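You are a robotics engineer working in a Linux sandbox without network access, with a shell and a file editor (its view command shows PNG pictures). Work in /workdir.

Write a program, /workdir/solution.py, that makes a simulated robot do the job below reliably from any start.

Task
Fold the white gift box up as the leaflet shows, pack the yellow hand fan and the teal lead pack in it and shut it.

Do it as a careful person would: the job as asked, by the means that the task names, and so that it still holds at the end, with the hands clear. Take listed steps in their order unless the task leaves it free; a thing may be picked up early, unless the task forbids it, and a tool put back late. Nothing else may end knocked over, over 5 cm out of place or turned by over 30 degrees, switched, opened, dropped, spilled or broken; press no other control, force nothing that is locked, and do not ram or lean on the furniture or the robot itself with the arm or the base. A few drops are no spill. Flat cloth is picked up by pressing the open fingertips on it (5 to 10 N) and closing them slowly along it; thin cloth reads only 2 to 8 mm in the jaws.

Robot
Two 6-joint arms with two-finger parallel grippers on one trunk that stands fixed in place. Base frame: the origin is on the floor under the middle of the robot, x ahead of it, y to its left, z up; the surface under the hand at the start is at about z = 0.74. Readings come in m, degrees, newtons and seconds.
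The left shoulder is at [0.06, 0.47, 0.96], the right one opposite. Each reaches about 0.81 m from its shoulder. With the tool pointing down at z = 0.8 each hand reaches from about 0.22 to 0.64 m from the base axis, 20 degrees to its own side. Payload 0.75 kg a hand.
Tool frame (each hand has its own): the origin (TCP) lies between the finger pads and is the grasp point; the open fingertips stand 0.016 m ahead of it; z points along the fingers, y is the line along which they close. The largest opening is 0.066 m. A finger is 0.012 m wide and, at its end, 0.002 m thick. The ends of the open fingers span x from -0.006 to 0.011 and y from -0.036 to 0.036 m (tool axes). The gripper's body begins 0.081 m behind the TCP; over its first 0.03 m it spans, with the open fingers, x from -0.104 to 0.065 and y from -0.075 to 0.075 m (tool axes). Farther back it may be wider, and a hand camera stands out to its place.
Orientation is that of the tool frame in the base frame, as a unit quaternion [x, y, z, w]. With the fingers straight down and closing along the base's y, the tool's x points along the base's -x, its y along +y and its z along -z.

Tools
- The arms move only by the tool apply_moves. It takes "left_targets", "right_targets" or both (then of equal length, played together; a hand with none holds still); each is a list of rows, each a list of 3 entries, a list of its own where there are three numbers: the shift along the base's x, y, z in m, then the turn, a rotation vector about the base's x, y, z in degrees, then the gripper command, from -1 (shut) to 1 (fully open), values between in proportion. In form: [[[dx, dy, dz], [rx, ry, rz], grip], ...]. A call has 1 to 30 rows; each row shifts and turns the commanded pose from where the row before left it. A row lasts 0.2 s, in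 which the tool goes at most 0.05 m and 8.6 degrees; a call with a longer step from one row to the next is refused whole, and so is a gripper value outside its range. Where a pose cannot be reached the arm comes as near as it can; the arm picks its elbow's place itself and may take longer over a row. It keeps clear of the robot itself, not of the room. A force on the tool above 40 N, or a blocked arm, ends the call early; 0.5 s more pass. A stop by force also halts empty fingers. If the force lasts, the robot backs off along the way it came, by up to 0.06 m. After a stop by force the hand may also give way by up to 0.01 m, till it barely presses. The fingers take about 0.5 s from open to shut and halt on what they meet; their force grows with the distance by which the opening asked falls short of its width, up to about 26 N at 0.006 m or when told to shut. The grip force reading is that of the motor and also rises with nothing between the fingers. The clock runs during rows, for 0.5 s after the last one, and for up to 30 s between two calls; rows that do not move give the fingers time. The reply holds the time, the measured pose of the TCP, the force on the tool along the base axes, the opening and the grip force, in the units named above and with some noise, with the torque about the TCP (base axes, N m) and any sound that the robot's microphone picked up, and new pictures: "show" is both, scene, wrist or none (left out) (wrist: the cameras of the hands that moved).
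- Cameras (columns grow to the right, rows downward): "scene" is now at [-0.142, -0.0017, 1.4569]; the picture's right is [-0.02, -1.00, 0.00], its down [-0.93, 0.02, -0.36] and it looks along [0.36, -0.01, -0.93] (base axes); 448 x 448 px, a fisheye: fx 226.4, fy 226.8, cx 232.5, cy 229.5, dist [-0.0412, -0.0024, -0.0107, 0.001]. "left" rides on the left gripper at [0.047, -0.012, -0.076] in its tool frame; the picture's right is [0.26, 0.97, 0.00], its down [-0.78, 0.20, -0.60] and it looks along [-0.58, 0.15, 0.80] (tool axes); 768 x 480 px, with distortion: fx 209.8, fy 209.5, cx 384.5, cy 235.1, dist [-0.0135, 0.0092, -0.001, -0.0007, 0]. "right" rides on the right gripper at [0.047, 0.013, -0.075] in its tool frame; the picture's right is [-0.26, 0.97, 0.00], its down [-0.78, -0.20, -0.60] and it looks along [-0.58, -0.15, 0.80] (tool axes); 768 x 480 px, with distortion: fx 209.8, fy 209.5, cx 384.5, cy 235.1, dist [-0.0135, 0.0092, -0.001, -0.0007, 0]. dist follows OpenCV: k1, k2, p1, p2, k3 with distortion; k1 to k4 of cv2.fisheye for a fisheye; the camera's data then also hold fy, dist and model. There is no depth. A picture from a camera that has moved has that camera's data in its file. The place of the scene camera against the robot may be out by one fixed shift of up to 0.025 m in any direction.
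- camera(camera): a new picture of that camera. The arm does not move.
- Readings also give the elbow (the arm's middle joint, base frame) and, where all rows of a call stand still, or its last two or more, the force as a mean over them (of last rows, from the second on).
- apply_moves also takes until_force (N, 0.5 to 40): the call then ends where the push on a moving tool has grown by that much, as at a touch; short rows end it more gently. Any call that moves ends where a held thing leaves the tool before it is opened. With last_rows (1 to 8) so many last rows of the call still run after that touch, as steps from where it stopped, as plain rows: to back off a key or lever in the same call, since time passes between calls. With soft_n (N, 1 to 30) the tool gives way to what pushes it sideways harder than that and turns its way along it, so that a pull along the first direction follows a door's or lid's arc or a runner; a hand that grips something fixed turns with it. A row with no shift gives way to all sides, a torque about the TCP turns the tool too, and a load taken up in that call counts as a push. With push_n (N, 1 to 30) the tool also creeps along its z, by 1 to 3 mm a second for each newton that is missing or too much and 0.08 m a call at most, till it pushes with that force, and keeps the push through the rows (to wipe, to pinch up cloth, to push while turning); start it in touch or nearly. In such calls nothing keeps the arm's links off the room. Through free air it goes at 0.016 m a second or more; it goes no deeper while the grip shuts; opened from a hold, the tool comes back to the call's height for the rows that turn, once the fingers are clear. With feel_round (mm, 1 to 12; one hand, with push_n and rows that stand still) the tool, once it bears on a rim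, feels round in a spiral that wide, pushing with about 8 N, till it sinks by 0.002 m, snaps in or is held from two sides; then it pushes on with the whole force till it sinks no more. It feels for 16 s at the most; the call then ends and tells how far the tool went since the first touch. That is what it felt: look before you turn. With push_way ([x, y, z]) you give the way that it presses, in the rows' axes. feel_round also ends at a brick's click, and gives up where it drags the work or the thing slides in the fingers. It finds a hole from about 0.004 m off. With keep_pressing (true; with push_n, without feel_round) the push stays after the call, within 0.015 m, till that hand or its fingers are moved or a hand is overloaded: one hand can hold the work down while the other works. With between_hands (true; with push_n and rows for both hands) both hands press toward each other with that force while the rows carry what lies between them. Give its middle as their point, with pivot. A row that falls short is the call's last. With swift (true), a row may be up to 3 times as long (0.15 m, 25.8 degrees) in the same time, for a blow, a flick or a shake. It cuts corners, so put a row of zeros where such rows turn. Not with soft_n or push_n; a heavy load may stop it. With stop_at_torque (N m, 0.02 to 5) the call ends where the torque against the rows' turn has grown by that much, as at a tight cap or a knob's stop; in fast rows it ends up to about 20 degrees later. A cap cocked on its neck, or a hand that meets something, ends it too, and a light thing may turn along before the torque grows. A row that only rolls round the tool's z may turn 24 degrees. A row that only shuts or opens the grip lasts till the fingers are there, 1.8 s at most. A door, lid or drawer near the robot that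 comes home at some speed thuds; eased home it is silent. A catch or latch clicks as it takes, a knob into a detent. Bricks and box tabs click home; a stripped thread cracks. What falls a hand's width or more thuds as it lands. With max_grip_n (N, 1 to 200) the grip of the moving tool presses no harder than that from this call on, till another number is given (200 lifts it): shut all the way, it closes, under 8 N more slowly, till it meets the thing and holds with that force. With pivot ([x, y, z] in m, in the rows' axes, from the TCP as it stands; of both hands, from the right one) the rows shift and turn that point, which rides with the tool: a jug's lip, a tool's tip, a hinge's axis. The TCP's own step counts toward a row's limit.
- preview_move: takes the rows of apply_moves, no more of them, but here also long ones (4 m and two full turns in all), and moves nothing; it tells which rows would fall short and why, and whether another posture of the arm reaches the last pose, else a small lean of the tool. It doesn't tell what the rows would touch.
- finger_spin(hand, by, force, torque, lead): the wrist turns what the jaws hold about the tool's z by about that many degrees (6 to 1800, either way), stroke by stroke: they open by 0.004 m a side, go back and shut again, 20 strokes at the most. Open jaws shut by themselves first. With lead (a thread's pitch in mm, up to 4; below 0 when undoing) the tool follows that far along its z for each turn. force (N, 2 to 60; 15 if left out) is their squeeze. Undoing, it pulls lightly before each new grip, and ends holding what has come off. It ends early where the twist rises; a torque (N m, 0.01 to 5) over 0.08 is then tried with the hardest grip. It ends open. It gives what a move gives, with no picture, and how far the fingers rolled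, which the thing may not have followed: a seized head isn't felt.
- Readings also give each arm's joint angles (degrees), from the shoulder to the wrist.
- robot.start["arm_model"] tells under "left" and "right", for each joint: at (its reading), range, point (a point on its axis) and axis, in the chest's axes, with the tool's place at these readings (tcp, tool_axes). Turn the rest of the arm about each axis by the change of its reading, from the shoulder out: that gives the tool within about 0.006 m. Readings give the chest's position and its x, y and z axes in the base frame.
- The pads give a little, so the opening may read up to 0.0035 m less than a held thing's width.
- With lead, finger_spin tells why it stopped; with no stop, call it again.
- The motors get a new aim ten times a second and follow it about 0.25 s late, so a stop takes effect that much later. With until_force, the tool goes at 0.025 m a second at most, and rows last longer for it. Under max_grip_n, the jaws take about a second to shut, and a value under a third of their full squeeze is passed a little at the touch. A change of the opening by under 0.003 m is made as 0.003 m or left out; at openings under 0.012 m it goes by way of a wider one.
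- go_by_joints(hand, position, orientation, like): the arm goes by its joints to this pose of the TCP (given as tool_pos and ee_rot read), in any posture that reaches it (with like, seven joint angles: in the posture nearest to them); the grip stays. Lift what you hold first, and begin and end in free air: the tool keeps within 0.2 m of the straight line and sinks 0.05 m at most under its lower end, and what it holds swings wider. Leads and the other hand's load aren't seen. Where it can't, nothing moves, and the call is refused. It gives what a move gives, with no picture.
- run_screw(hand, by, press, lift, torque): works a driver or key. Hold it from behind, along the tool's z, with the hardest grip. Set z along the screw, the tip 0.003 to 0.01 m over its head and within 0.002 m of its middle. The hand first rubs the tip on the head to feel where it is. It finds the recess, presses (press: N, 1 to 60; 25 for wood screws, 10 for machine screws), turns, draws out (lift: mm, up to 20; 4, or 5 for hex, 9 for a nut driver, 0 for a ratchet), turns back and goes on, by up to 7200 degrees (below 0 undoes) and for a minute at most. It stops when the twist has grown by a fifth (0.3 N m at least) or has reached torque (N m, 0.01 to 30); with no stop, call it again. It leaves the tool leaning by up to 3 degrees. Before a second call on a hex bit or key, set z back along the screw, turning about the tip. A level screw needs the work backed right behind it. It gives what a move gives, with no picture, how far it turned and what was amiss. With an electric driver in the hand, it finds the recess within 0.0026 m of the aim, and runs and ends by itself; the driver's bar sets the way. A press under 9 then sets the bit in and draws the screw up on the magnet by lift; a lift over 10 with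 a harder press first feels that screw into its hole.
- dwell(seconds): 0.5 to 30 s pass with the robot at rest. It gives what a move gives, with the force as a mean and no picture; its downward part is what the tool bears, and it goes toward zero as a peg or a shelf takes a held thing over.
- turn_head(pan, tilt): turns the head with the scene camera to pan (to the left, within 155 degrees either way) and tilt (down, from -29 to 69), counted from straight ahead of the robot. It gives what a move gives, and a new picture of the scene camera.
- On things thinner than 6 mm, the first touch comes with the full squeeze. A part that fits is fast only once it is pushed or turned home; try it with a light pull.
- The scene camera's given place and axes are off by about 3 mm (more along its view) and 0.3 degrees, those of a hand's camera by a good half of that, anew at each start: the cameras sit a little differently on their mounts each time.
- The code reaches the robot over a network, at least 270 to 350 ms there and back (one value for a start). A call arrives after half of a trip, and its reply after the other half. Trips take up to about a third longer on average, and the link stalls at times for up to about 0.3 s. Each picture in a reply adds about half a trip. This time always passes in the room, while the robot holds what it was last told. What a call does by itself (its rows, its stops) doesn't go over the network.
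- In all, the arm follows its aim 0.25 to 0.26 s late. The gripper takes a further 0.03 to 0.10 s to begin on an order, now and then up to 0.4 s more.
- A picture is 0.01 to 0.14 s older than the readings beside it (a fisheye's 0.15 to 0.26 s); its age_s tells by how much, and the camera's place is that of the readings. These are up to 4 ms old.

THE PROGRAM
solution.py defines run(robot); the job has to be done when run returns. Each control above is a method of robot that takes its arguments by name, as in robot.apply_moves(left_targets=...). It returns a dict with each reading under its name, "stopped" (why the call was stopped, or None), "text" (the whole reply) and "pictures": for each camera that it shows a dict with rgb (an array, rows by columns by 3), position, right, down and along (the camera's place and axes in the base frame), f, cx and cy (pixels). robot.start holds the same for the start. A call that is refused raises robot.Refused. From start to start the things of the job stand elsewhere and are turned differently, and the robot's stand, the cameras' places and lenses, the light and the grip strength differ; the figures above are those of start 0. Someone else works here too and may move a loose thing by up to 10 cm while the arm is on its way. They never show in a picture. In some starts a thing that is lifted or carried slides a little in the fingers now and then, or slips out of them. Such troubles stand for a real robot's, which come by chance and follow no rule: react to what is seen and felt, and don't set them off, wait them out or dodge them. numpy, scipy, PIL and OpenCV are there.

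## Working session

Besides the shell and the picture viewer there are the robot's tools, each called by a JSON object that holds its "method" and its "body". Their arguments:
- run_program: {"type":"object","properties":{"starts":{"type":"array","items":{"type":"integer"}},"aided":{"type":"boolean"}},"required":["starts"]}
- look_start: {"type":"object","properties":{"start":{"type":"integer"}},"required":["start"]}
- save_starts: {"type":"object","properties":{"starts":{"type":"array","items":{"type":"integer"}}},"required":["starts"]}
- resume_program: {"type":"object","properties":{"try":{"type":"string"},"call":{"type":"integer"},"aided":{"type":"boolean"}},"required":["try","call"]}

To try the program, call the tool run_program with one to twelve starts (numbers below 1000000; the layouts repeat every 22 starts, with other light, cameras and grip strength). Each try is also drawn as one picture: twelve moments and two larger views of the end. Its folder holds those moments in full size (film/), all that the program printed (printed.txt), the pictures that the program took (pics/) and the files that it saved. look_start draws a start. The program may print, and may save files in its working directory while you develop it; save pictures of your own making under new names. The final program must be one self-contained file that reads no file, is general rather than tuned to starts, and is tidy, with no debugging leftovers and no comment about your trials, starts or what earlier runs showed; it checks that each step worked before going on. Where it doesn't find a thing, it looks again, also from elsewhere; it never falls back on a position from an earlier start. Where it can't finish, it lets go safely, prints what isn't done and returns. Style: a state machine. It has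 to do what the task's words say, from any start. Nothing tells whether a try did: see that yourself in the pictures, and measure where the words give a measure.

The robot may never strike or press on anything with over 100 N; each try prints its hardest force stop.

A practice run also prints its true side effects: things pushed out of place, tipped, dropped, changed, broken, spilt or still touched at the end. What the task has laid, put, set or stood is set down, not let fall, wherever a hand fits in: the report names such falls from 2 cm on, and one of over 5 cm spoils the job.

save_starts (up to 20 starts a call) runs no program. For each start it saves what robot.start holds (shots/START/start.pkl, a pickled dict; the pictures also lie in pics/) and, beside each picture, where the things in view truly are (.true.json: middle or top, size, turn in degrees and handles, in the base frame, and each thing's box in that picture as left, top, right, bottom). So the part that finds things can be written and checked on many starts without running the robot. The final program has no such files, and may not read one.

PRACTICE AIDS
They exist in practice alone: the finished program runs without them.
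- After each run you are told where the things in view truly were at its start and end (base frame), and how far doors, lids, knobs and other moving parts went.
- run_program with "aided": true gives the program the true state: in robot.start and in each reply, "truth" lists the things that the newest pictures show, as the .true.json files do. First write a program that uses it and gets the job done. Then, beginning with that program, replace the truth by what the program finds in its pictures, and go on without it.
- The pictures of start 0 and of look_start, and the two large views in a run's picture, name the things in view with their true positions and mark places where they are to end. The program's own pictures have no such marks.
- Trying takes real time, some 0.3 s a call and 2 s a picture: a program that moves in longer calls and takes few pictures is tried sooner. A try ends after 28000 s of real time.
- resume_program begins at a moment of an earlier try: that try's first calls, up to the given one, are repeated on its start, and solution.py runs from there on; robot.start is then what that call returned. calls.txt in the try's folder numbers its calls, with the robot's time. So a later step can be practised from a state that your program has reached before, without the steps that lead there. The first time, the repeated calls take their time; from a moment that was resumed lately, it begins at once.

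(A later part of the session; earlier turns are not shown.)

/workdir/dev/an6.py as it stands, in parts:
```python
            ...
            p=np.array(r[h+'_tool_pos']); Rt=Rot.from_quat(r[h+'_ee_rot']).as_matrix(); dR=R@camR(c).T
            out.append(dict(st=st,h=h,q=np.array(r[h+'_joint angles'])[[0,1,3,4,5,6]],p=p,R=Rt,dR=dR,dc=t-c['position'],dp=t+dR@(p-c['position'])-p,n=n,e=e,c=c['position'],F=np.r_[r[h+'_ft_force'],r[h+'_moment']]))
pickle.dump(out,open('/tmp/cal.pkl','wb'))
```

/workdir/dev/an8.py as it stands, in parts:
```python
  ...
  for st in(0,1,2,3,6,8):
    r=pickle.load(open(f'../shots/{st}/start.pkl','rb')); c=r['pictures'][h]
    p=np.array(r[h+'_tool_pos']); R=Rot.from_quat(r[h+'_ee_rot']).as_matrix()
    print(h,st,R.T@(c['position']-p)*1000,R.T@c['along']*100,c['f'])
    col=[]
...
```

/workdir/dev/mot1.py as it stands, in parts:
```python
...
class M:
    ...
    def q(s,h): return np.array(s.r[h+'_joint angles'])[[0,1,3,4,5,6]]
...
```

View /workdir/v.png

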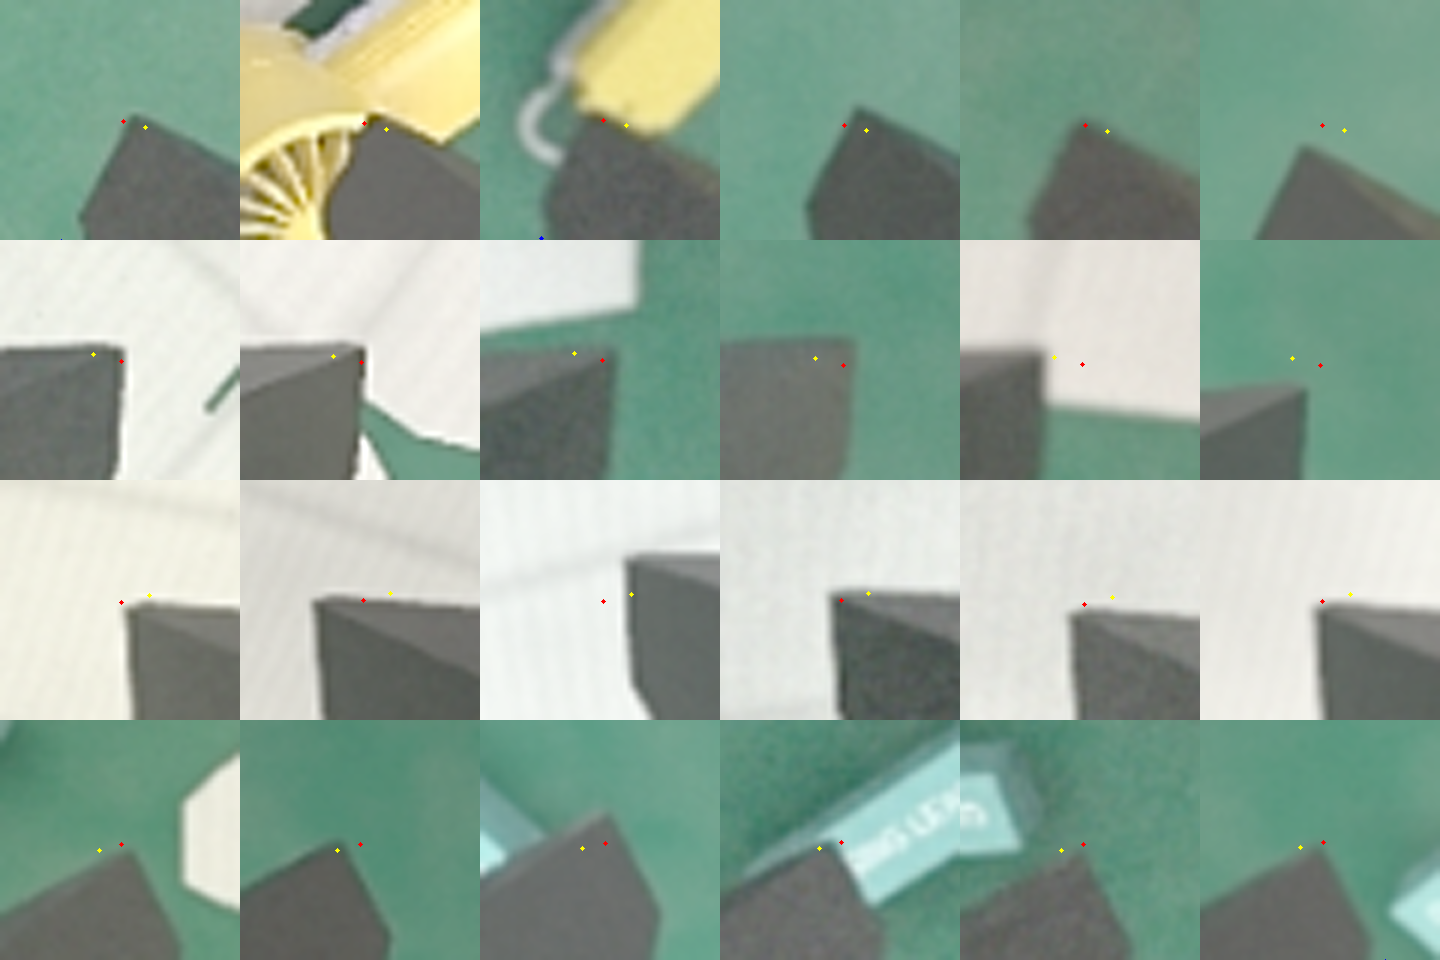

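```bash
cd /workdir/dev; cat > p1_arm.py <<'E'
"""Fold the white gift box, pack the hand fan and the lead pack in it, and shut it."""
import cv2
import numpy as np
from scipy.spatial.transform import Rotation

# ---------------------------------------------------------------- geometry and kinematics
# Lengths are in mm and angles in degrees throughout; only the robot's own calls use metres.

HANDS = ('left', 'right')
SIDE = {'left': 1, 'right': -1}
OTHER = {'left': 'right', 'right': 'left'}
TABLE = 740.0
UP = np.array([0.0, 0.0, 1.0])
TIP = np.array([2.5, 0.0, 16.0])            # middle of the shut fingertips in the tool frame
UPPER_ARM = np.array([59.55, 0.0, 300.0])
FOREARM, WRIST = 300.0, 199.8
JOINT_MIN = np.array([-175, -104, 14, -175, -105, -175])
JOINT_MAX = np.array([175, 70, 178, 175, 126, 175])


def sin(a):
    return np.sin(np.radians(a))


def cos(a):
    return np.cos(np.radians(a))


def atan2(y, x):
    return np.degrees(np.arctan2(y, x))


def wrap(a):
    return (a + 180) % 360 - 180


def unit(v):
    v = np.asarray(v, float)
    return v / (np.linalg.norm(v, axis=-1, keepdims=True) + 1e-12)


def rot_x(a):
    return np.array([[1, 0, 0], [0, cos(a), -sin(a)], [0, sin(a), cos(a)]])


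def rot_y(a):
    return np.array([[cos(a), 0, sin(a)], [0, 1, 0], [-sin(a), 0, cos(a)]])


def rot_z(a):
    return np.array([[cos(a), -sin(a), 0], [sin(a), cos(a), 0], [0, 0, 1]])


def to_matrix(v):
    return Rotation.from_rotvec(v, degrees=True).as_matrix()


def to_vector(R):
    return Rotation.from_matrix(R).as_rotvec(degrees=True)


def tool_axes(along, closing):
    """Tool orientation with the fingers along one direction and closing as near as can be along another."""
    z = unit(along)
    y = unit(closing - z * np.dot(closing, z))
    return np.array([np.cross(y, z), y, z]).T


def shoulder(hand):
    return np.array([60.0, 470.0 * SIDE[hand], 960.0])


def chain(hand, q):
    """Elbow, wrist, tool orientation and the six joint axes."""
    s = SIDE[hand]
    waist = rot_z(-s * q[0])
    upper = waist @ rot_y(q[1])
    fore = upper @ rot_y(q[2])
    rolled = fore @ rot_z(-s * q[3])
    R = rolled @ rot_y(q[4]) @ rot_z(-s * q[5])
    elbow = shoulder(hand) + upper @ UPPER_ARM
    axes = [-s * UP, waist[:, 1], waist[:, 1], -s * fore[:, 2], rolled[:, 1], -s * R[:, 2]]
    return elbow, elbow + fore[:, 2] * FOREARM, R, axes


def forward(hand, q):
    _, wrist, R, _ = chain(hand, q)
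    return wrist + R[:, 2] * WRIST, R


def inverse(hand, p, R, near):
    """Joint angles for a TCP pose, in the wrist posture nearest to `near`; None if it is out of reach."""
    s = SIDE[hand]
    w = p - R[:, 2] * WRIST - shoulder(hand)
    upper, offset = np.linalg.norm(UPPER_ARM), atan2(UPPER_ARM[0], UPPER_ARM[2])
    c = (w @ w - upper ** 2 - FOREARM ** 2) / (2 * upper * FOREARM)
    if abs(c) > 1:
        return None
    bend, waist = np.degrees(np.arccos(c)), atan2(w[1], w[0])
    lift = atan2(np.hypot(w[0], w[1]), w[2]) - atan2(FOREARM * sin(bend), upper + FOREARM * c) - offset
    M = (rot_z(waist) @ rot_y(lift + bend + offset)).T @ R
    pitch = np.degrees(np.arccos(np.clip(M[2, 2], -1, 1)))
    roll, spin = -s * atan2(M[1, 2], M[0, 2]), -s * atan2(M[2, 1], -M[2, 0])
    arm = [-s * waist, lift, bend + offset]
    postures = [np.array(arm + [roll, pitch, spin]), np.array(arm + [wrap(roll + 180), -pitch, wrap(spin + 180)])]
    return min(postures, key=lambda q: np.abs(q - near).sum())


def motor_aim(hand, q, lean):
    """The aim under which the soft joints come to rest at q; lean (-1 to 1) is the way each one last turned."""
    elbow, wrist, R, axes = chain(hand, q)
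    origins = [shoulder(hand)] * 2 + [elbow] + [wrist] * 3
    weights = (((origins[0] + elbow) / 2, 7.8, 2), ((elbow + wrist) / 2, 7.8, 3), (wrist + R[:, 2] * 80, 8.8, 6))
    load = np.array([sum(axes[j] @ np.cross(at - origins[j], -UP) * n for at, n, upto in weights if j < upto)
                     for j in range(6)]) / 1000
    friction = np.array([0.11, 0.15 + 0.14 * abs(load[1]), 0.33, 0.13, 0.23, 0.18])
    return q + friction * lean - load * [0, 0.19, 0.13, 0.6, 0.3, 0]


E
cat > p2_box.py <<'E'
# ---------------------------------------------------------------- the box
# Box frame: origin under the middle of the floor, x toward the lid, y to the left.

CARD = 1.5
HALF_W, HALF_L, HEIGHT = 53.5, 118.2, 75.0


def _panels():
    """name -> (parent, point on the hinge, way the flat panel runs from the hinge, outline)."""
    def both(half):
        return half + [(x, -y) for x, y in half[::-1]]

    ear = [(126.5, 116), (124.5, 139), (112.5, 164), (58, 164), (55.3, 160), (55.3, 116)]
    wing = [(229, 110), (204, 175.5), (175, 175.5), (158, 165), (146, 152), (136, 137), (131, 123), (129.5, 110)]
    panels = {
        'floor': (None, (0, 0), (0, 0), both([(-53.5, 118.2), (53.5, 118.2)])),
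        'front': ('floor', (-53.5, 0), (-1, 0), both([(-128.5, 116), (-53.5, 116)])),
        'back': ('floor', (53.5, 0), (1, 0), both([(53.5, 116), (128.5, 116)])),
        'lid': ('back', (128.5, 0), (1, 0), both([(128.5, 110), (233, 110)])),
        'flap': ('lid', (233, 0), (1, 0), both([(233, 106.5), (281, 106.5), (296, 100), (302.5, 85)])),
    }
    for hand, s in SIDE.items():
        for name, parent, y, outline in (
                ('front ear', 'front', 116, [(-x, y) for x, y in ear]),
                ('back ear', 'back', 116, ear),
                ('wing', 'lid', 110, wing),
                ('outer', 'floor', 118.2, [(-54, 118.2), (-54, 193.3), (54, 193.3), (54, 118.2)]),
                ('top', hand + ' outer', 193.3, [(-51.5, 193.3), (-51.5, 198), (51.5, 198), (51.5, 193.3)]),
                ('inner', hand + ' top', 198, [(-51, 198), (-48.5, 271.5), (48.5, 271.5), (51, 198)])):
            panels[hand + ' ' + name] = (parent, (0, s * y), (0, s), [(x, s * y) for x, y in outline])
    return {name: (parent, np.array([*hinge, 0.0]), np.array([*out, 0.0]), np.array(outline, float))
            for name, (parent, hinge, out, outline) in panels.items()}


PANELS = _panels()
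NAMES = list(PANELS)
FOLDS = NAMES[1:]


def _edge_samples():
    """Points along the panels' edges: panel number, place, outward direction and whether it is a cut edge."""
    rows = []
    for i, (parent, hinge, out, outline) in enumerate(PANELS.values()):
        children = [p for p in PANELS.values() if p[0] == NAMES[i]]
        for a, b in zip(outline, np.roll(outline, -1, axis=0)):
            length = np.linalg.norm(b - a)
            normal = unit([b[1] - a[1], a[0] - b[0]])
            normal *= np.sign(normal @ (a - outline.mean(0)))
            if length < 10:
                continue
            for t in np.arange(3, length - 2, 5) / length:
                at = a + t * (b - a)
                crease = any(abs((at - h[:2]) @ o[:2]) < 0.5 and o.any() for _, h, o, _ in children + [PANELS[NAMES[i]]])
                notch = at[0] < -128 and abs(at[1]) < 12
                tab = abs(at[1]) > 271 and 17 < abs(at[0]) < 39
                if not notch and not tab:
                    rows.append((i, *at, *normal, not crease))
    rows = np.array(rows)
    flat = np.zeros((len(rows), 1))
    return rows[:, 0].astype(int), np.c_[rows[:, 1:3], flat], np.c_[rows[:, 3:5], flat], rows[:, 5] > 0


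EDGE_PANEL, EDGE_AT, EDGE_OUT, EDGE_CUT = _edge_samples()


def lineage(name):
    return [name] + lineage(PANELS[name][0]) if name else []


CARRIES = np.array([[fold in lineage(name) for fold in FOLDS] for name in NAMES])


class Box:
    """Where the box lies (x, y, yaw) and how far each crease is folded."""

    def __init__(self, place, folds=None):
        self.place = np.array(place, float)
        self.folds = dict(folds or dict.fromkeys(FOLDS, 0.0))

    def copy(self):
        return Box(self.place, self.folds)

    @property
    def axes(self):
        return rot_z(self.place[2])

    def point(self, x, y, z):
        return self.axes @ [x, y, z] + [self.place[0], self.place[1], TABLE]

    def local(self, p):
        return (p - self.point(0, 0, 0)) @ self.axes

    def frames(self):
        """name -> (R, t) that takes a point of the flat blank's middle plane to the room."""
        frames = {'floor': (self.axes, self.point(0, 0, CARD / 2))}
        for name in FOLDS:
            parent, hinge, out, _ = PANELS[name]
            R, t = frames[parent]
            turn = (rot_y(-out[0] * self.folds[name]) if out[0] else rot_x(out[1] * self.folds[name]))
            frames[name] = (R @ turn, t + R @ (hinge - turn @ hinge))
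        return frames


def first_hit(frames, origin, through):
    """How far each ray from origin goes till it meets card, as a share of the way to its point `through`."""
    nearest = np.full(len(through), np.inf)
    for name, (R, t) in frames.items():
        start, way = (origin - t) @ R, (through - origin) @ R
        share = -start[2] / np.where(np.abs(way[:, 2]) < 1e-9, 1e-9, way[:, 2])
        at = start[:2] + share[:, None] * way[:, :2]
        outline = PANELS[name][3]
        side = np.roll(outline, -1, axis=0) - outline
        cross = side[:, 0] * (at[:, 1:] - outline[:, 1]) - side[:, 1] * (at[:, :1] - outline[:, 0])
        inside = ((cross >= 0).all(1) | (cross <= 0).all(1)) & (share > 0)
        nearest = np.where(inside, np.minimum(nearest, share), nearest)
    return nearest


E
cat > p3_see.py <<'E'
# ---------------------------------------------------------------- seeing

def is_mat(c):
    return (c[..., 1] > 1.3 * c[..., 0] + 3) & (c[..., 1] > 1.02 * c[..., 2]) & (c[..., 0] < 95)


def is_card(c, white):
    return (c[..., 0] > 0.78 * c[..., 1]) & (c[..., 2] > 0.68 * c[..., 1]) & (c[..., 1] > 0.36 * white)


class View:
    """One picture, with the camera's pose as it was read and as it is reckoned to be."""

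    def __init__(self, name, reply):
        picture = reply['pictures'][name]
        self.name, self.lens = name, picture
        self.rgb = cv2.GaussianBlur(np.asarray(picture['rgb'], np.float32), (0, 0), 0.7)
        u, _, v = np.linalg.svd(np.array([picture['right'], picture['down'], picture['along']]).T)
        self.read = (np.array(picture['position']) * 1000, u @ v)
        self.at, self.axes = self.read
        self.joints = joint_readings(reply, name) if name in HANDS else None
        self.slack = np.zeros(6)
        self.white = 170.0

    def corrected(self, error):
        """The camera's pose, given the errors of the joints' zeros and of its mount."""
        at, axes = self.read
        if self.joints is None:
            return at + error[:3], to_matrix(error[3:]) @ axes
        p0, R0 = forward(self.name, self.joints)
        p, R = forward(self.name, self.joints + error[:6])
        return p + R @ ((at - p0) @ R0 + error[6:9]), R @ to_matrix(error[9:]) @ R0.T @ axes

    def locate(self, error):
        at, axes = self.corrected(error)
        self.at, self.axes = at + self.slack[:3], to_matrix(self.slack[3:]) @ axes

    def pixels(self, points):
        return self.through_lens((np.asarray(points) - self.at) @ self.axes)

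    def through_lens(self, q):
        d = self.lens['dist']
        if self.lens['model'] == 'fisheye':
            r = np.hypot(q[..., 0], q[..., 1]) + 1e-9
            angle = np.arctan2(r, q[..., 2])
            k = angle * np.polyval([d[3], d[2], d[1], d[0], 1], angle ** 2) / r
            x, y = q[..., 0] * k, q[..., 1] * k
        else:
            depth = np.maximum(q[..., 2], 0.01)
            a, b = q[..., 0] / depth, q[..., 1] / depth
            r2 = np.minimum(a * a + b * b, 9)
            k = np.polyval([d[4], d[1], d[0], 1], r2)
            x = a * k + 2 * d[2] * a * b + d[3] * (r2 + 2 * a * a)
            y = b * k + d[2] * (r2 + 2 * b * b) + 2 * d[3] * a * b
        return np.stack([self.lens['cx'] + self.lens['f'] * x, self.lens['cy'] + self.lens['fy'] * y], -1)

    def colours(self, pixels):
        pixels = np.clip(pixels, -50, 2000).astype(np.float32)
        return cv2.remap(self.rgb, pixels[..., 0], pixels[..., 1], cv2.INTER_LINEAR)

    def from_above(self, xs, ys, height):
        x, y = np.meshgrid(xs, ys, indexing='ij')
        return self.colours(self.pixels(np.stack([x, y, np.full_like(x, TABLE + height)], -1)))


def joint_readings(reply, hand):
    return np.array(reply[hand + '_joint angles'])[[0, 1, 3, 4, 5, 6]]


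def find_blank(view):
    """Rough place of the flat blank in a picture of the scene camera, or None."""
    step, reach = 4.0, 85
    xs, ys = np.arange(-200, 1000, step), np.arange(-700, 700, step)
    top = view.from_above(xs, ys, CARD)
    mat = is_mat(top)
    card = is_card(top, 170) & (cv2.blur(mat.astype(np.float32), (61, 61)) > 0.03)
    evidence = card.astype(np.float32) - mat
    best = (0.45, None)
    for yaw in range(-180, 180, 3):
        shape = np.zeros((2 * reach + 1, 2 * reach + 1), np.uint8)
        for *_, outline in PANELS.values():
            cv2.fillPoly(shape, [np.round((outline @ rot_z(yaw)[:2, :2].T)[:, ::-1] / step + reach).astype(np.int32)], 1)
        pattern = 2.0 * shape - cv2.dilate(shape, np.ones((13, 13)))
        score = cv2.matchTemplate(evidence, pattern.astype(np.float32), cv2.TM_CCORR) / np.abs(pattern).sum()
        i, j = np.unravel_index(score.argmax(), score.shape)
        if score[i, j] > best[0]:
            best = (score[i, j], Box([xs[i + reach], ys[j + reach], yaw]))
    return best[1]


def fingertip_pixels(views):
    """The near corners of the two open fingertips, from several pictures of one hand's camera."""
    view = views[0]
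    lightest = np.max([v.rgb[..., 1] for v in views], axis=0)
    found = []
    for s in (1, -1):
        guess = np.round(fingertip_guess(view, s, np.zeros(12))).astype(int)
        patch = lightest[guess[1] - 16:guess[1] + 17, guess[0] - 16:guess[0] + 17]
        patch = cv2.resize(patch, None, fx=4, fy=4, interpolation=cv2.INTER_LINEAR)
        dark, light = np.percentile(patch, (4, 70))
        v, u = np.nonzero(patch < (dark + light) / 2)
        outward = (-0.7 * s, -0.7) if s * SIDE[view.name] < 0 else (-0.25 * s, -0.97)
        k = np.argmax(u * outward[0] + v * outward[1])
        clear = light > 2.2 * dark and 4 < u[k] < 128 and 4 < v[k] < 128
        found.append(guess - 16 + (np.array([u[k], v[k]]) + 0.5) / 4 - 0.5 if clear else None)
    return found


def fingertip_guess(view, s, error):
    p, R = forward(view.name, view.joints + error[:6])
    at, axes = view.corrected(error)
    return view.through_lens((p + R @ [8.5, 33.0 * s, 16.0] - at) @ axes)


def model_edges(view, frames):
    """The edge samples in view: their numbers, places, pixels, pixel normals, and whether card lies behind."""
    R = np.array([frames[name][0] for name in NAMES])[EDGE_PANEL]
    at = np.einsum('nij,nj->ni', R, EDGE_AT) + np.array([frames[name][1] for name in NAMES])[EDGE_PANEL]
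    out, face = np.einsum('nij,nj->ni', R, EDGE_OUT), R[:, :, 2]
    facing = (face * unit(view.at - at)).sum(1)
    at = at + face * np.sign(facing)[:, None] * CARD / 2
    pixel = view.pixels(at)
    along = unit(view.pixels(at + np.cross(face, out)) - pixel)
    normal = view.pixels(at + out) - pixel
    normal = unit(normal - along * (normal * along).sum(1)[:, None])
    height, width = view.rgb.shape[:2]
    distance = np.linalg.norm(at - view.at, axis=1)
    seen = ((np.abs(facing) > 0.12) & ((at - view.at) @ view.axes[:, 2] > 0.3 * distance)
            & (pixel > 4).all(1) & (pixel < [width - 5, height - 5]).all(1))
    k = np.nonzero(seen)[0]
    aside = unit(out[k] - unit(at[k] - view.at) * (out[k] * unit(at[k] - view.at)).sum(1)[:, None]) * 3
    hidden = first_hit(frames, view.at, at[k]) < 1 - 8 / distance[k]
    behind = first_hit(frames, view.at, at[k] + aside) < np.inf
    k, behind = k[~hidden], behind[~hidden]
    return k, at[k], pixel[k], normal[k], behind


def match_edges(view, frames, reach):
    """For each edge sample, where the picture shows the edge: number, place, normal and miss in pixels."""
    k, at, pixel, normal, behind = model_edges(view, frames)
    k, at, pixel, normal = k[~behind], at[~behind], pixel[~behind], normal[~behind]
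    if not len(k):
        return k, at, normal, np.zeros(0)
    steps = np.arange(-reach - 4, reach + 4.1, 0.5)
    profile = view.colours(pixel[:, None] + steps[:, None] * normal[:, None])
    drop = profile[:, 6:-10, 0] - profile[:, 10:-6, 0]
    drop *= is_card(profile[:, :-16], view.white) & is_mat(profile[:, 16:])
    rows, best = np.arange(len(k)), drop.argmax(1)
    good = (drop[rows, best] > 15) & (best > 0) & (best < drop.shape[1] - 1)
    best = np.clip(best, 1, drop.shape[1] - 2)
    a, b, c = drop[rows, best - 1], drop[rows, best], drop[rows, best + 1]
    miss = steps[8:-8][best] + 0.25 * (a - c) / np.minimum(a - 2 * b + c, -1e-6) * ((a > 0) & (c > 0))
    return k[good], at[good], normal[good], miss[good]


class Sight:
    """Fits the box model to pictures, and learns on the way how far the arms and cameras are out."""

    PRIOR = {'left': [1.5, 1.5, 1.5, 3, 3, 3, 2, 2, 2, 0.25, 0.25, 0.25], 'scene': [15, 15, 15, 0.3, 0.3, 0.3]}
    PRIOR['right'] = PRIOR['left']
    SLACK = np.array([0.7, 0.7, 0.7, 0.12, 0.12, 0.12])

    def __init__(self):
        self.error = {name: np.zeros(len(prior)) for name, prior in self.PRIOR.items()}
        self.fingertips = {}

    def _camera_slope(self, view):
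        """How the camera's pose changes with each error."""
        error = self.error[view.name]
        at, axes = view.corrected(error)
        moved = [view.corrected(error + 0.01 * e) for e in np.eye(len(error))]
        return np.array([np.r_[a - at, to_vector(R @ axes.T)] for a, R in moved]).T / 0.01

    def _fingertip_rows(self, hand):
        view, found = self.fingertips[hand]
        error = self.error[hand]
        for s, pixel in zip((1, -1), found):
            if pixel is not None:
                guess = fingertip_guess(view, s, error)
                yield np.array([fingertip_guess(view, s, error + 0.01 * e) - guess for e in np.eye(12)]).T / 0.01, pixel - guess

    def fit(self, views, box, reaches, place_doubt=(30, 30, 10), fold_doubt=None, learn=False):
        """Moves box onto the pictures. Gives the edge points that agree, per panel."""
        start, fold_doubt = box.copy(), fold_doubt or {}
        names = list(self.PRIOR) if learn else []
        doubt = [place_doubt, [fold_doubt.get(name, 0.01) for name in FOLDS]]
        doubt += [self.PRIOR[name] for name in names] + [self.SLACK] * len(views)
        ends = np.cumsum([len(d) for d in doubt])
        span = [slice(end - len(d), end) for end, d in zip(ends, doubt)]
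        weight = 1 / np.concatenate(doubt) ** 2
        for reach in reaches:
            off = [box.place - start.place, [box.folds[name] - start.folds[name] for name in FOLDS]]
            off = np.concatenate(off + [self.error[name] for name in names] + [v.slack for v in views])
            frames, slopes, misses, panels = box.frames(), [], [], []
            for view, own in zip(views, span[-len(views):]):
                view.locate(self.error[view.name])
                k, at, normal, miss = match_edges(view, frames, reach)
                pixel = view.pixels(at)
                shift = np.stack([((view.pixels(at + 0.1 * e) - pixel) * normal).sum(1) / 0.1 for e in np.eye(3)], 1)

                def turn(centre):
                    return np.radians(np.cross(at - centre, shift))

                slope = np.zeros((len(k), len(off)))
                slope[:, :3] = np.c_[shift[:, :2], turn(box.point(0, 0, 0))[:, 2]]
                for j, name in enumerate(FOLDS):
                    R, t = frames[name]
                    axis = R @ np.cross(PANELS[name][2], UP)
                    slope[:, 3 + j] = turn(R @ PANELS[name][1] + t) @ axis * CARRIES[EDGE_PANEL[k], j]
                slope[:, own] = -np.c_[shift, turn(view.at)]
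                if learn:
                    slope[:, span[2 + names.index(view.name)]] = slope[:, own] @ self._camera_slope(view)
                slopes.append(slope), misses.append(miss), panels.append(EDGE_PANEL[k])
            slope, miss, panels = np.vstack(slopes), np.concatenate(misses), np.concatenate(panels)
            fixed, pull = np.diag(weight), -weight * off
            for hand in self.fingertips if learn else ():
                block = span[2 + names.index(hand)]
                for rows, gap in self._fingertip_rows(hand):
                    fixed[block, block] += rows.T @ rows / 0.7 ** 2
                    pull[block] += rows.T @ gap / 0.7 ** 2
            step = np.zeros(len(off))
            for scale in np.geomspace(reach, max(reach / 8, 0.6), 6):
                trust = 1 / (1 + ((miss - slope @ step) / scale) ** 2) ** 2
                step = np.linalg.solve(fixed + (slope.T * trust) @ slope, pull + slope.T @ (trust * miss))
            box.place += step[:3]
            for name, change in zip(FOLDS, step[span[1]]):
                box.folds[name] += change
            for name, block in zip(names, span[2:]):
                self.error[name] = self.error[name] + step[block]
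            for view, own in zip(views, span[-len(views):]):
                view.slack = view.slack + step[own]
        for view in views:
            view.locate(self.error[view.name])
        agree = panels[np.abs(miss - slope @ step) < 1.2]
        return {name: int((agree == i).sum()) for i, name in enumerate(NAMES)}


E
cat > t1.py <<'E'
import pickle,time,sys
for f in('p1_arm','p2_box','p3_see'): exec(open(f+'.py').read())
np.set_printoptions(precision=2,suppress=True,linewidth=200)
for st in(13,7,15):
    L=[l['r'] for l in pickle.load(open(f'../runs/006_start{st}/log.pkl','rb')) if l['r'].get('pictures')]
    s0=pickle.load(open(f'../shots/{st}/start.pkl','rb'))
    t0=time.time(); sv=View('scene',s0); b0=find_blank(sv); print(b0.place,time.time()-t0,[t['centre'] for t in L[0]['truth'] if t['name']=='white gift box'])
    for sel in(range(0,5),range(5,10),range(16)):
        S=Sight(); box=b0.copy()
        V=[View(h,L[i]) for i in sel for h in HANDS]
        for h in HANDS: vs=[v for v in V if v.name==h]; S.fingertips[h]=(vs[0],fingertip_pixels(vs))
        t0=time.time(); n=S.fit(V+[View('scene',s0)],box,(40,30,20,12,6,3,3),learn=True)
        print(' box',box.place,sum(n.values()),'t %.1f'%(time.time()-t0),'scene',S.error['scene'],'slack',np.std([v.slack for v in V],0))
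        for h in HANDS: print('   ',h[0],S.error[h],np.array([g for r,g in S._fingertip_rows(h)]).ravel())
E
python3 t1.py
```

```text
[348. -32.   0.] 0.6389379501342773 [[0.332, -0.047, 0.741]]
 box [333.08 -48.39  -0.74] 2186 t 2.1 scene [ -4.75 -14.95 -12.38  -0.02  -0.02  -0.45] slack [0.17 0.35 0.38 0.04 0.03 0.03]
    l [ 1.65  0.27 -0.49 -2.59 -1.89 -2.32  1.55  0.14 -0.24 -0.29  0.01 -0.02] [-0.29  0.18  0.17  0.11]
    r [-0.4   0.91 -1.09 -0.59  2.49  0.87 -1.78 -0.55  3.58  0.34 -0.09  0.11] [ 0.3  -0.4  -0.22  0.45]
 box [332.88 -49.45  -0.7 ] 2247 t 2.1 scene [ -4.84 -15.95 -12.37  -0.04  -0.01  -0.43] slack [0.26 0.3  0.2  0.05 0.04 0.03]
    l [ 1.79  0.08 -0.26 -2.61 -1.97 -2.23  0.61  0.94  0.21 -0.34  0.01 -0.06] [-0.44  0.12  0.19 -0.14]
    r [-0.49  0.78 -1.   -0.72  2.52  0.88 -2.26 -0.43  4.23  0.19 -0.03  0.08] [ 0.09 -0.15 -0.12  0.42]
 box [332.2  -49.54  -0.72] 6493 t 6.1 scene [ -5.51 -15.93 -12.42  -0.03  -0.01  -0.44] slack [0.31 0.38 0.3  0.05 0.03 0.03]
    l [ 1.76  0.16 -0.39 -2.55 -1.9  -2.23  1.23 -0.01  0.12 -0.38  0.04 -0.02] [-0.7   0.38  0.39  0.4 ]
    r [-0.45  0.75 -0.9  -0.58  2.54  0.81 -1.93 -0.5   4.03  0.35 -0.11  0.11] [ 0.1  -0.36  0.03  0.34]
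[336.   8.  -9.] 0.9141736030578613 [[0.337, 0.009, 0.741]]
 box [332.7    7.87  -8.55] 2217 t 1.8 scene [ 10.26   1.   -12.1   -0.01   0.11   0.15] slack [0.42 0.49 0.34 0.06 0.04 0.02]
    l [-0.93  0.05 -0.45  2.77  2.64 -2.99  2.37 -1.45 -2.1   0.15 -0.07 -0.02] [ 0.03  0.21  0.36 -0.07]
    r [-0.49 -0.16  0.23  1.42  0.9  -0.52  1.23 -1.88  1.4  -0.06 -0.11  0.05] [0.47 0.21 0.25 0.54]
 box [332.08   9.33  -8.5 ] 2343 t 1.2 scene [  9.74   2.24 -12.09  -0.01   0.11   0.18] slack [0.21 0.45 0.22 0.05 0.03 0.02]
    l [-1.12 -0.23  0.01  2.76  2.51 -3.19  2.43 -1.53 -2.05  0.28 -0.04 -0.01] [-0.46  0.06  0.65  0.1 ]
    r [-0.42 -0.08  0.12  1.46  0.83 -0.51  1.44 -0.96  1.26 -0.07 -0.02  0.03] [ 0.2   0.09 -0.13  0.34]
 box [332.61   8.65  -8.49] 6655 t 4.1 scene [ 10.25   1.62 -12.11  -0.02   0.11   0.18] slack [0.29 0.43 0.34 0.05 0.03 0.03]
    l [-1.01 -0.08 -0.27  2.77  2.6  -3.04  2.27 -1.39 -2.1   0.18 -0.04 -0.02] [-0.03  0.26  0.38  0.02]
    r [-0.42 -0.07  0.09  1.43  0.95 -0.51  1.29 -1.76  1.34 -0.06 -0.15  0.04] [0.85 0.19 0.47 0.56]
[316. -52.   3.] 0.508270263671875 [[0.297, -0.046, 0.741]]
 box [310.   -45.93   1.83] 1863 t 0.9 scene [ 2.09  4.16 -8.74  0.07 -0.07 -0.16] slack [0.3  0.18 0.31 0.04 0.02 0.04]
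    l [ 0.54  0.17 -0.05 -1.63 -3.68  1.18 -1.67  0.92 -0.28 -0.3   0.11 -0.06] [-0.07  0.08  0.01 -0.23]
    r [ 0.44  0.44 -0.73 -1.16 -2.5   4.38 -2.87 -1.33  1.02  0.04 -0.15  0.06] [ 0.35 -0.22 -0.09  0.1 ]
 box [309.38 -46.18   2.05] 1889 t 0.9 scene [ 1.43  3.97 -8.6   0.   -0.06 -0.03] slack [0.25 0.18 0.14 0.02 0.03 0.03]
    l [ 0.58 -0.14  0.28 -1.7  -3.78  1.4  -1.25  0.7   0.74 -0.33  0.03 -0.02] [-0.06 -0.09]
    r [ 0.44  0.41 -0.66 -1.15 -2.61  4.09 -2.9  -1.27  1.12 -0.07 -0.09  0.11] [-0.06 -0.29  0.05  0.15]
 box [309.7  -46.13   1.95] 5472 t 3.7 scene [ 1.71  4.01 -8.7   0.03 -0.07 -0.09] slack [0.34 0.29 0.22 0.04 0.04 0.04]
    l [ 0.57  0.02  0.18 -1.65 -3.8   1.22 -1.67  0.89 -0.02 -0.3   0.07 -0.1 ] [-0.49  0.2   0.15 -0.2 ]
    r [ 0.46  0.46 -0.73 -1.15 -2.51  4.21 -2.69 -1.49  1.03 -0.01 -0.19  0.12] [ 0.33 -0.54  0.06  0.12]
```

```bash
cd /workdir; ls; ls dev; cat mk; cat dev/p1_arm.py dev/p2_box.py
```

```text
__pycache__
all_left.png
all_scene.png
dev
geo.py
mk
pics
runs
shots
solution.py
start0
tab.py
v.png
an1.py
an2.py
an3.py
an4.py
an5.py
an6.py
an7.py
an8.py
e1.py
e2.py
e3.py
e4.py
e5.py
e6.py
kin.py
mot0.py
mot1.py
p1_arm.py
p2_box.py
p3_see.py
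sheet.py
t1.py
vis.py
#!/bin/bash
cd /workdir/dev; cat "$@" > ../solution.py; python3 -m py_compile ../solution.py
"""Fold the white gift box, pack the hand fan and the lead pack in it, and shut it."""
import cv2
import numpy as np
from scipy.spatial.transform import Rotation

# ---------------------------------------------------------------- geometry and kinematics
# Lengths are in mm and angles in degrees throughout; only the robot's own calls use metres.

HANDS = ('left', 'right')
SIDE = {'left': 1, 'right': -1}
OTHER = {'left': 'right', 'right': 'left'}
TABLE = 740.0
UP = np.array([0.0, 0.0, 1.0])
TIP = np.array([2.5, 0.0, 16.0])            # middle of the shut fingertips in the tool frame
UPPER_ARM = np.array([59.55, 0.0, 300.0])
FOREARM, WRIST = 300.0, 199.8
JOINT_MIN = np.array([-175, -104, 14, -175, -105, -175])
JOINT_MAX = np.array([175, 70, 178, 175, 126, 175])


def sin(a):
    return np.sin(np.radians(a))


def cos(a):
    return np.cos(np.radians(a))


def atan2(y, x):
    return np.degrees(np.arctan2(y, x))


def wrap(a):
    return (a + 180) % 360 - 180


def unit(v):
    v = np.asarray(v, float)
    return v / (np.linalg.norm(v, axis=-1, keepdims=True) + 1e-12)


def rot_x(a):
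    return np.array([[1, 0, 0], [0, cos(a), -sin(a)], [0, sin(a), cos(a)]])


def rot_y(a):
    return np.array([[cos(a), 0, sin(a)], [0, 1, 0], [-sin(a), 0, cos(a)]])


def rot_z(a):
    return np.array([[cos(a), -sin(a), 0], [sin(a), cos(a), 0], [0, 0, 1]])


def to_matrix(v):
    return Rotation.from_rotvec(v, degrees=True).as_matrix()


def to_vector(R):
    return Rotation.from_matrix(R).as_rotvec(degrees=True)


def tool_axes(along, closing):
    """Tool orientation with the fingers along one direction and closing as near as can be along another."""
    z = unit(along)
    y = unit(closing - z * np.dot(closing, z))
    return np.array([np.cross(y, z), y, z]).T


def shoulder(hand):
    return np.array([60.0, 470.0 * SIDE[hand], 960.0])


def chain(hand, q):
    """Elbow, wrist, tool orientation and the six joint axes."""
    s = SIDE[hand]
    waist = rot_z(-s * q[0])
    upper = waist @ rot_y(q[1])
    fore = upper @ rot_y(q[2])
    rolled = fore @ rot_z(-s * q[3])
    R = rolled @ rot_y(q[4]) @ rot_z(-s * q[5])
    elbow = shoulder(hand) + upper @ UPPER_ARM
    axes = [-s * UP, waist[:, 1], waist[:, 1], -s * fore[:, 2], rolled[:, 1], -s * R[:, 2]]
    return elbow, elbow + fore[:, 2] * FOREARM, R, axes


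def forward(hand, q):
    _, wrist, R, _ = chain(hand, q)
    return wrist + R[:, 2] * WRIST, R


def inverse(hand, p, R, near):
    """Joint angles for a TCP pose, in the wrist posture nearest to `near`; None if it is out of reach."""
    s = SIDE[hand]
    w = p - R[:, 2] * WRIST - shoulder(hand)
    upper, offset = np.linalg.norm(UPPER_ARM), atan2(UPPER_ARM[0], UPPER_ARM[2])
    c = (w @ w - upper ** 2 - FOREARM ** 2) / (2 * upper * FOREARM)
    if abs(c) > 1:
        return None
    bend, waist = np.degrees(np.arccos(c)), atan2(w[1], w[0])
    lift = atan2(np.hypot(w[0], w[1]), w[2]) - atan2(FOREARM * sin(bend), upper + FOREARM * c) - offset
    M = (rot_z(waist) @ rot_y(lift + bend + offset)).T @ R
    pitch = np.degrees(np.arccos(np.clip(M[2, 2], -1, 1)))
    roll, spin = -s * atan2(M[1, 2], M[0, 2]), -s * atan2(M[2, 1], -M[2, 0])
    arm = [-s * waist, lift, bend + offset]
    postures = [np.array(arm + [roll, pitch, spin]), np.array(arm + [wrap(roll + 180), -pitch, wrap(spin + 180)])]
    return min(postures, key=lambda q: np.abs(q - near).sum())


def motor_aim(hand, q, lean):
    """The aim under which the soft joints come to rest at q; lean (-1 to 1) is the way each one last turned."""
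    elbow, wrist, R, axes = chain(hand, q)
    origins = [shoulder(hand)] * 2 + [elbow] + [wrist] * 3
    weights = (((origins[0] + elbow) / 2, 7.8, 2), ((elbow + wrist) / 2, 7.8, 3), (wrist + R[:, 2] * 80, 8.8, 6))
    load = np.array([sum(axes[j] @ np.cross(at - origins[j], -UP) * n for at, n, upto in weights if j < upto)
                     for j in range(6)]) / 1000
    friction = np.array([0.11, 0.15 + 0.14 * abs(load[1]), 0.33, 0.13, 0.23, 0.18])
    return q + friction * lean - load * [0, 0.19, 0.13, 0.6, 0.3, 0]


# ---------------------------------------------------------------- the box
# Box frame: origin under the middle of the floor, x toward the lid, y to the left.

CARD = 1.5
HALF_W, HALF_L, HEIGHT = 53.5, 118.2, 75.0


def _panels():
    """name -> (parent, point on the hinge, way the flat panel runs from the hinge, outline)."""
    def both(half):
        return half + [(x, -y) for x, y in half[::-1]]

    ear = [(126.5, 116), (124.5, 139), (112.5, 164), (58, 164), (55.3, 160), (55.3, 116)]
    wing = [(229, 110), (204, 175.5), (175, 175.5), (158, 165), (146, 152), (136, 137), (131, 123), (129.5, 110)]
    panels = {
        'floor': (None, (0, 0), (0, 0), both([(-53.5, 118.2), (53.5, 118.2)])),
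        'front': ('floor', (-53.5, 0), (-1, 0), both([(-128.5, 116), (-53.5, 116)])),
        'back': ('floor', (53.5, 0), (1, 0), both([(53.5, 116), (128.5, 116)])),
        'lid': ('back', (128.5, 0), (1, 0), both([(128.5, 110), (233, 110)])),
        'flap': ('lid', (233, 0), (1, 0), both([(233, 106.5), (281, 106.5), (296, 100), (302.5, 85)])),
    }
    for hand, s in SIDE.items():
        for name, parent, y, outline in (
                ('front ear', 'front', 116, [(-x, y) for x, y in ear]),
                ('back ear', 'back', 116, ear),
                ('wing', 'lid', 110, wing),
                ('outer', 'floor', 118.2, [(-54, 118.2), (-54, 193.3), (54, 193.3), (54, 118.2)]),
                ('top', hand + ' outer', 193.3, [(-51.5, 193.3), (-51.5, 198), (51.5, 198), (51.5, 193.3)]),
                ('inner', hand + ' top', 198, [(-51, 198), (-48.5, 271.5), (48.5, 271.5), (51, 198)])):
            panels[hand + ' ' + name] = (parent, (0, s * y), (0, s), [(x, s * y) for x, y in outline])
    return {name: (parent, np.array([*hinge, 0.0]), np.array([*out, 0.0]), np.array(outline, float))
            for name, (parent, hinge, out, outline) in panels.items()}


PANELS = _panels()
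NAMES = list(PANELS)
FOLDS = NAMES[1:]


def _edge_samples():
    """Points along the panels' edges: panel number, place, outward direction and whether it is a cut edge."""
    rows = []
    for i, (parent, hinge, out, outline) in enumerate(PANELS.values()):
        children = [p for p in PANELS.values() if p[0] == NAMES[i]]
        for a, b in zip(outline, np.roll(outline, -1, axis=0)):
            length = np.linalg.norm(b - a)
            normal = unit([b[1] - a[1], a[0] - b[0]])
            normal *= np.sign(normal @ (a - outline.mean(0)))
            if length < 10:
                continue
            for t in np.arange(3, length - 2, 5) / length:
                at = a + t * (b - a)
                crease = any(abs((at - h[:2]) @ o[:2]) < 0.5 and o.any() for _, h, o, _ in children + [PANELS[NAMES[i]]])
                notch = at[0] < -128 and abs(at[1]) < 12
                tab = abs(at[1]) > 271 and 17 < abs(at[0]) < 39
                if not notch and not tab:
                    rows.append((i, *at, *normal, not crease))
    rows = np.array(rows)
    flat = np.zeros((len(rows), 1))
    return rows[:, 0].astype(int), np.c_[rows[:, 1:3], flat], np.c_[rows[:, 3:5], flat], rows[:, 5] > 0


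EDGE_PANEL, EDGE_AT, EDGE_OUT, EDGE_CUT = _edge_samples()


def lineage(name):
    return [name] + lineage(PANELS[name][0]) if name else []


CARRIES = np.array([[fold in lineage(name) for fold in FOLDS] for name in NAMES])


class Box:
    """Where the box lies (x, y, yaw) and how far each crease is folded."""

    def __init__(self, place, folds=None):
        self.place = np.array(place, float)
        self.folds = dict(folds or dict.fromkeys(FOLDS, 0.0))

    def copy(self):
        return Box(self.place, self.folds)

    @property
    def axes(self):
        return rot_z(self.place[2])

    def point(self, x, y, z):
        return self.axes @ [x, y, z] + [self.place[0], self.place[1], TABLE]

    def local(self, p):
        return (p - self.point(0, 0, 0)) @ self.axes

    def frames(self):
        """name -> (R, t) that takes a point of the flat blank's middle plane to the room."""
        frames = {'floor': (self.axes, self.point(0, 0, CARD / 2))}
        for name in FOLDS:
            parent, hinge, out, _ = PANELS[name]
            R, t = frames[parent]
            turn = (rot_y(-out[0] * self.folds[name]) if out[0] else rot_x(out[1] * self.folds[name]))
            frames[name] = (R @ turn, t + R @ (hinge - turn @ hinge))
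        return frames


def first_hit(frames, origin, through):
    """How far each ray from origin goes till it meets card, as a share of the way to its point `through`."""
    nearest = np.full(len(through), np.inf)
    for name, (R, t) in frames.items():
        start, way = (origin - t) @ R, (through - origin) @ R
        share = -start[2] / np.where(np.abs(way[:, 2]) < 1e-9, 1e-9, way[:, 2])
        at = start[:2] + share[:, None] * way[:, :2]
        outline = PANELS[name][3]
        side = np.roll(outline, -1, axis=0) - outline
        cross = side[:, 0] * (at[:, 1:] - outline[:, 1]) - side[:, 1] * (at[:, :1] - outline[:, 0])
        inside = ((cross >= 0).all(1) | (cross <= 0).all(1)) & (share > 0)
        nearest = np.where(inside, np.minimum(nearest, share), nearest)
    return nearest
```

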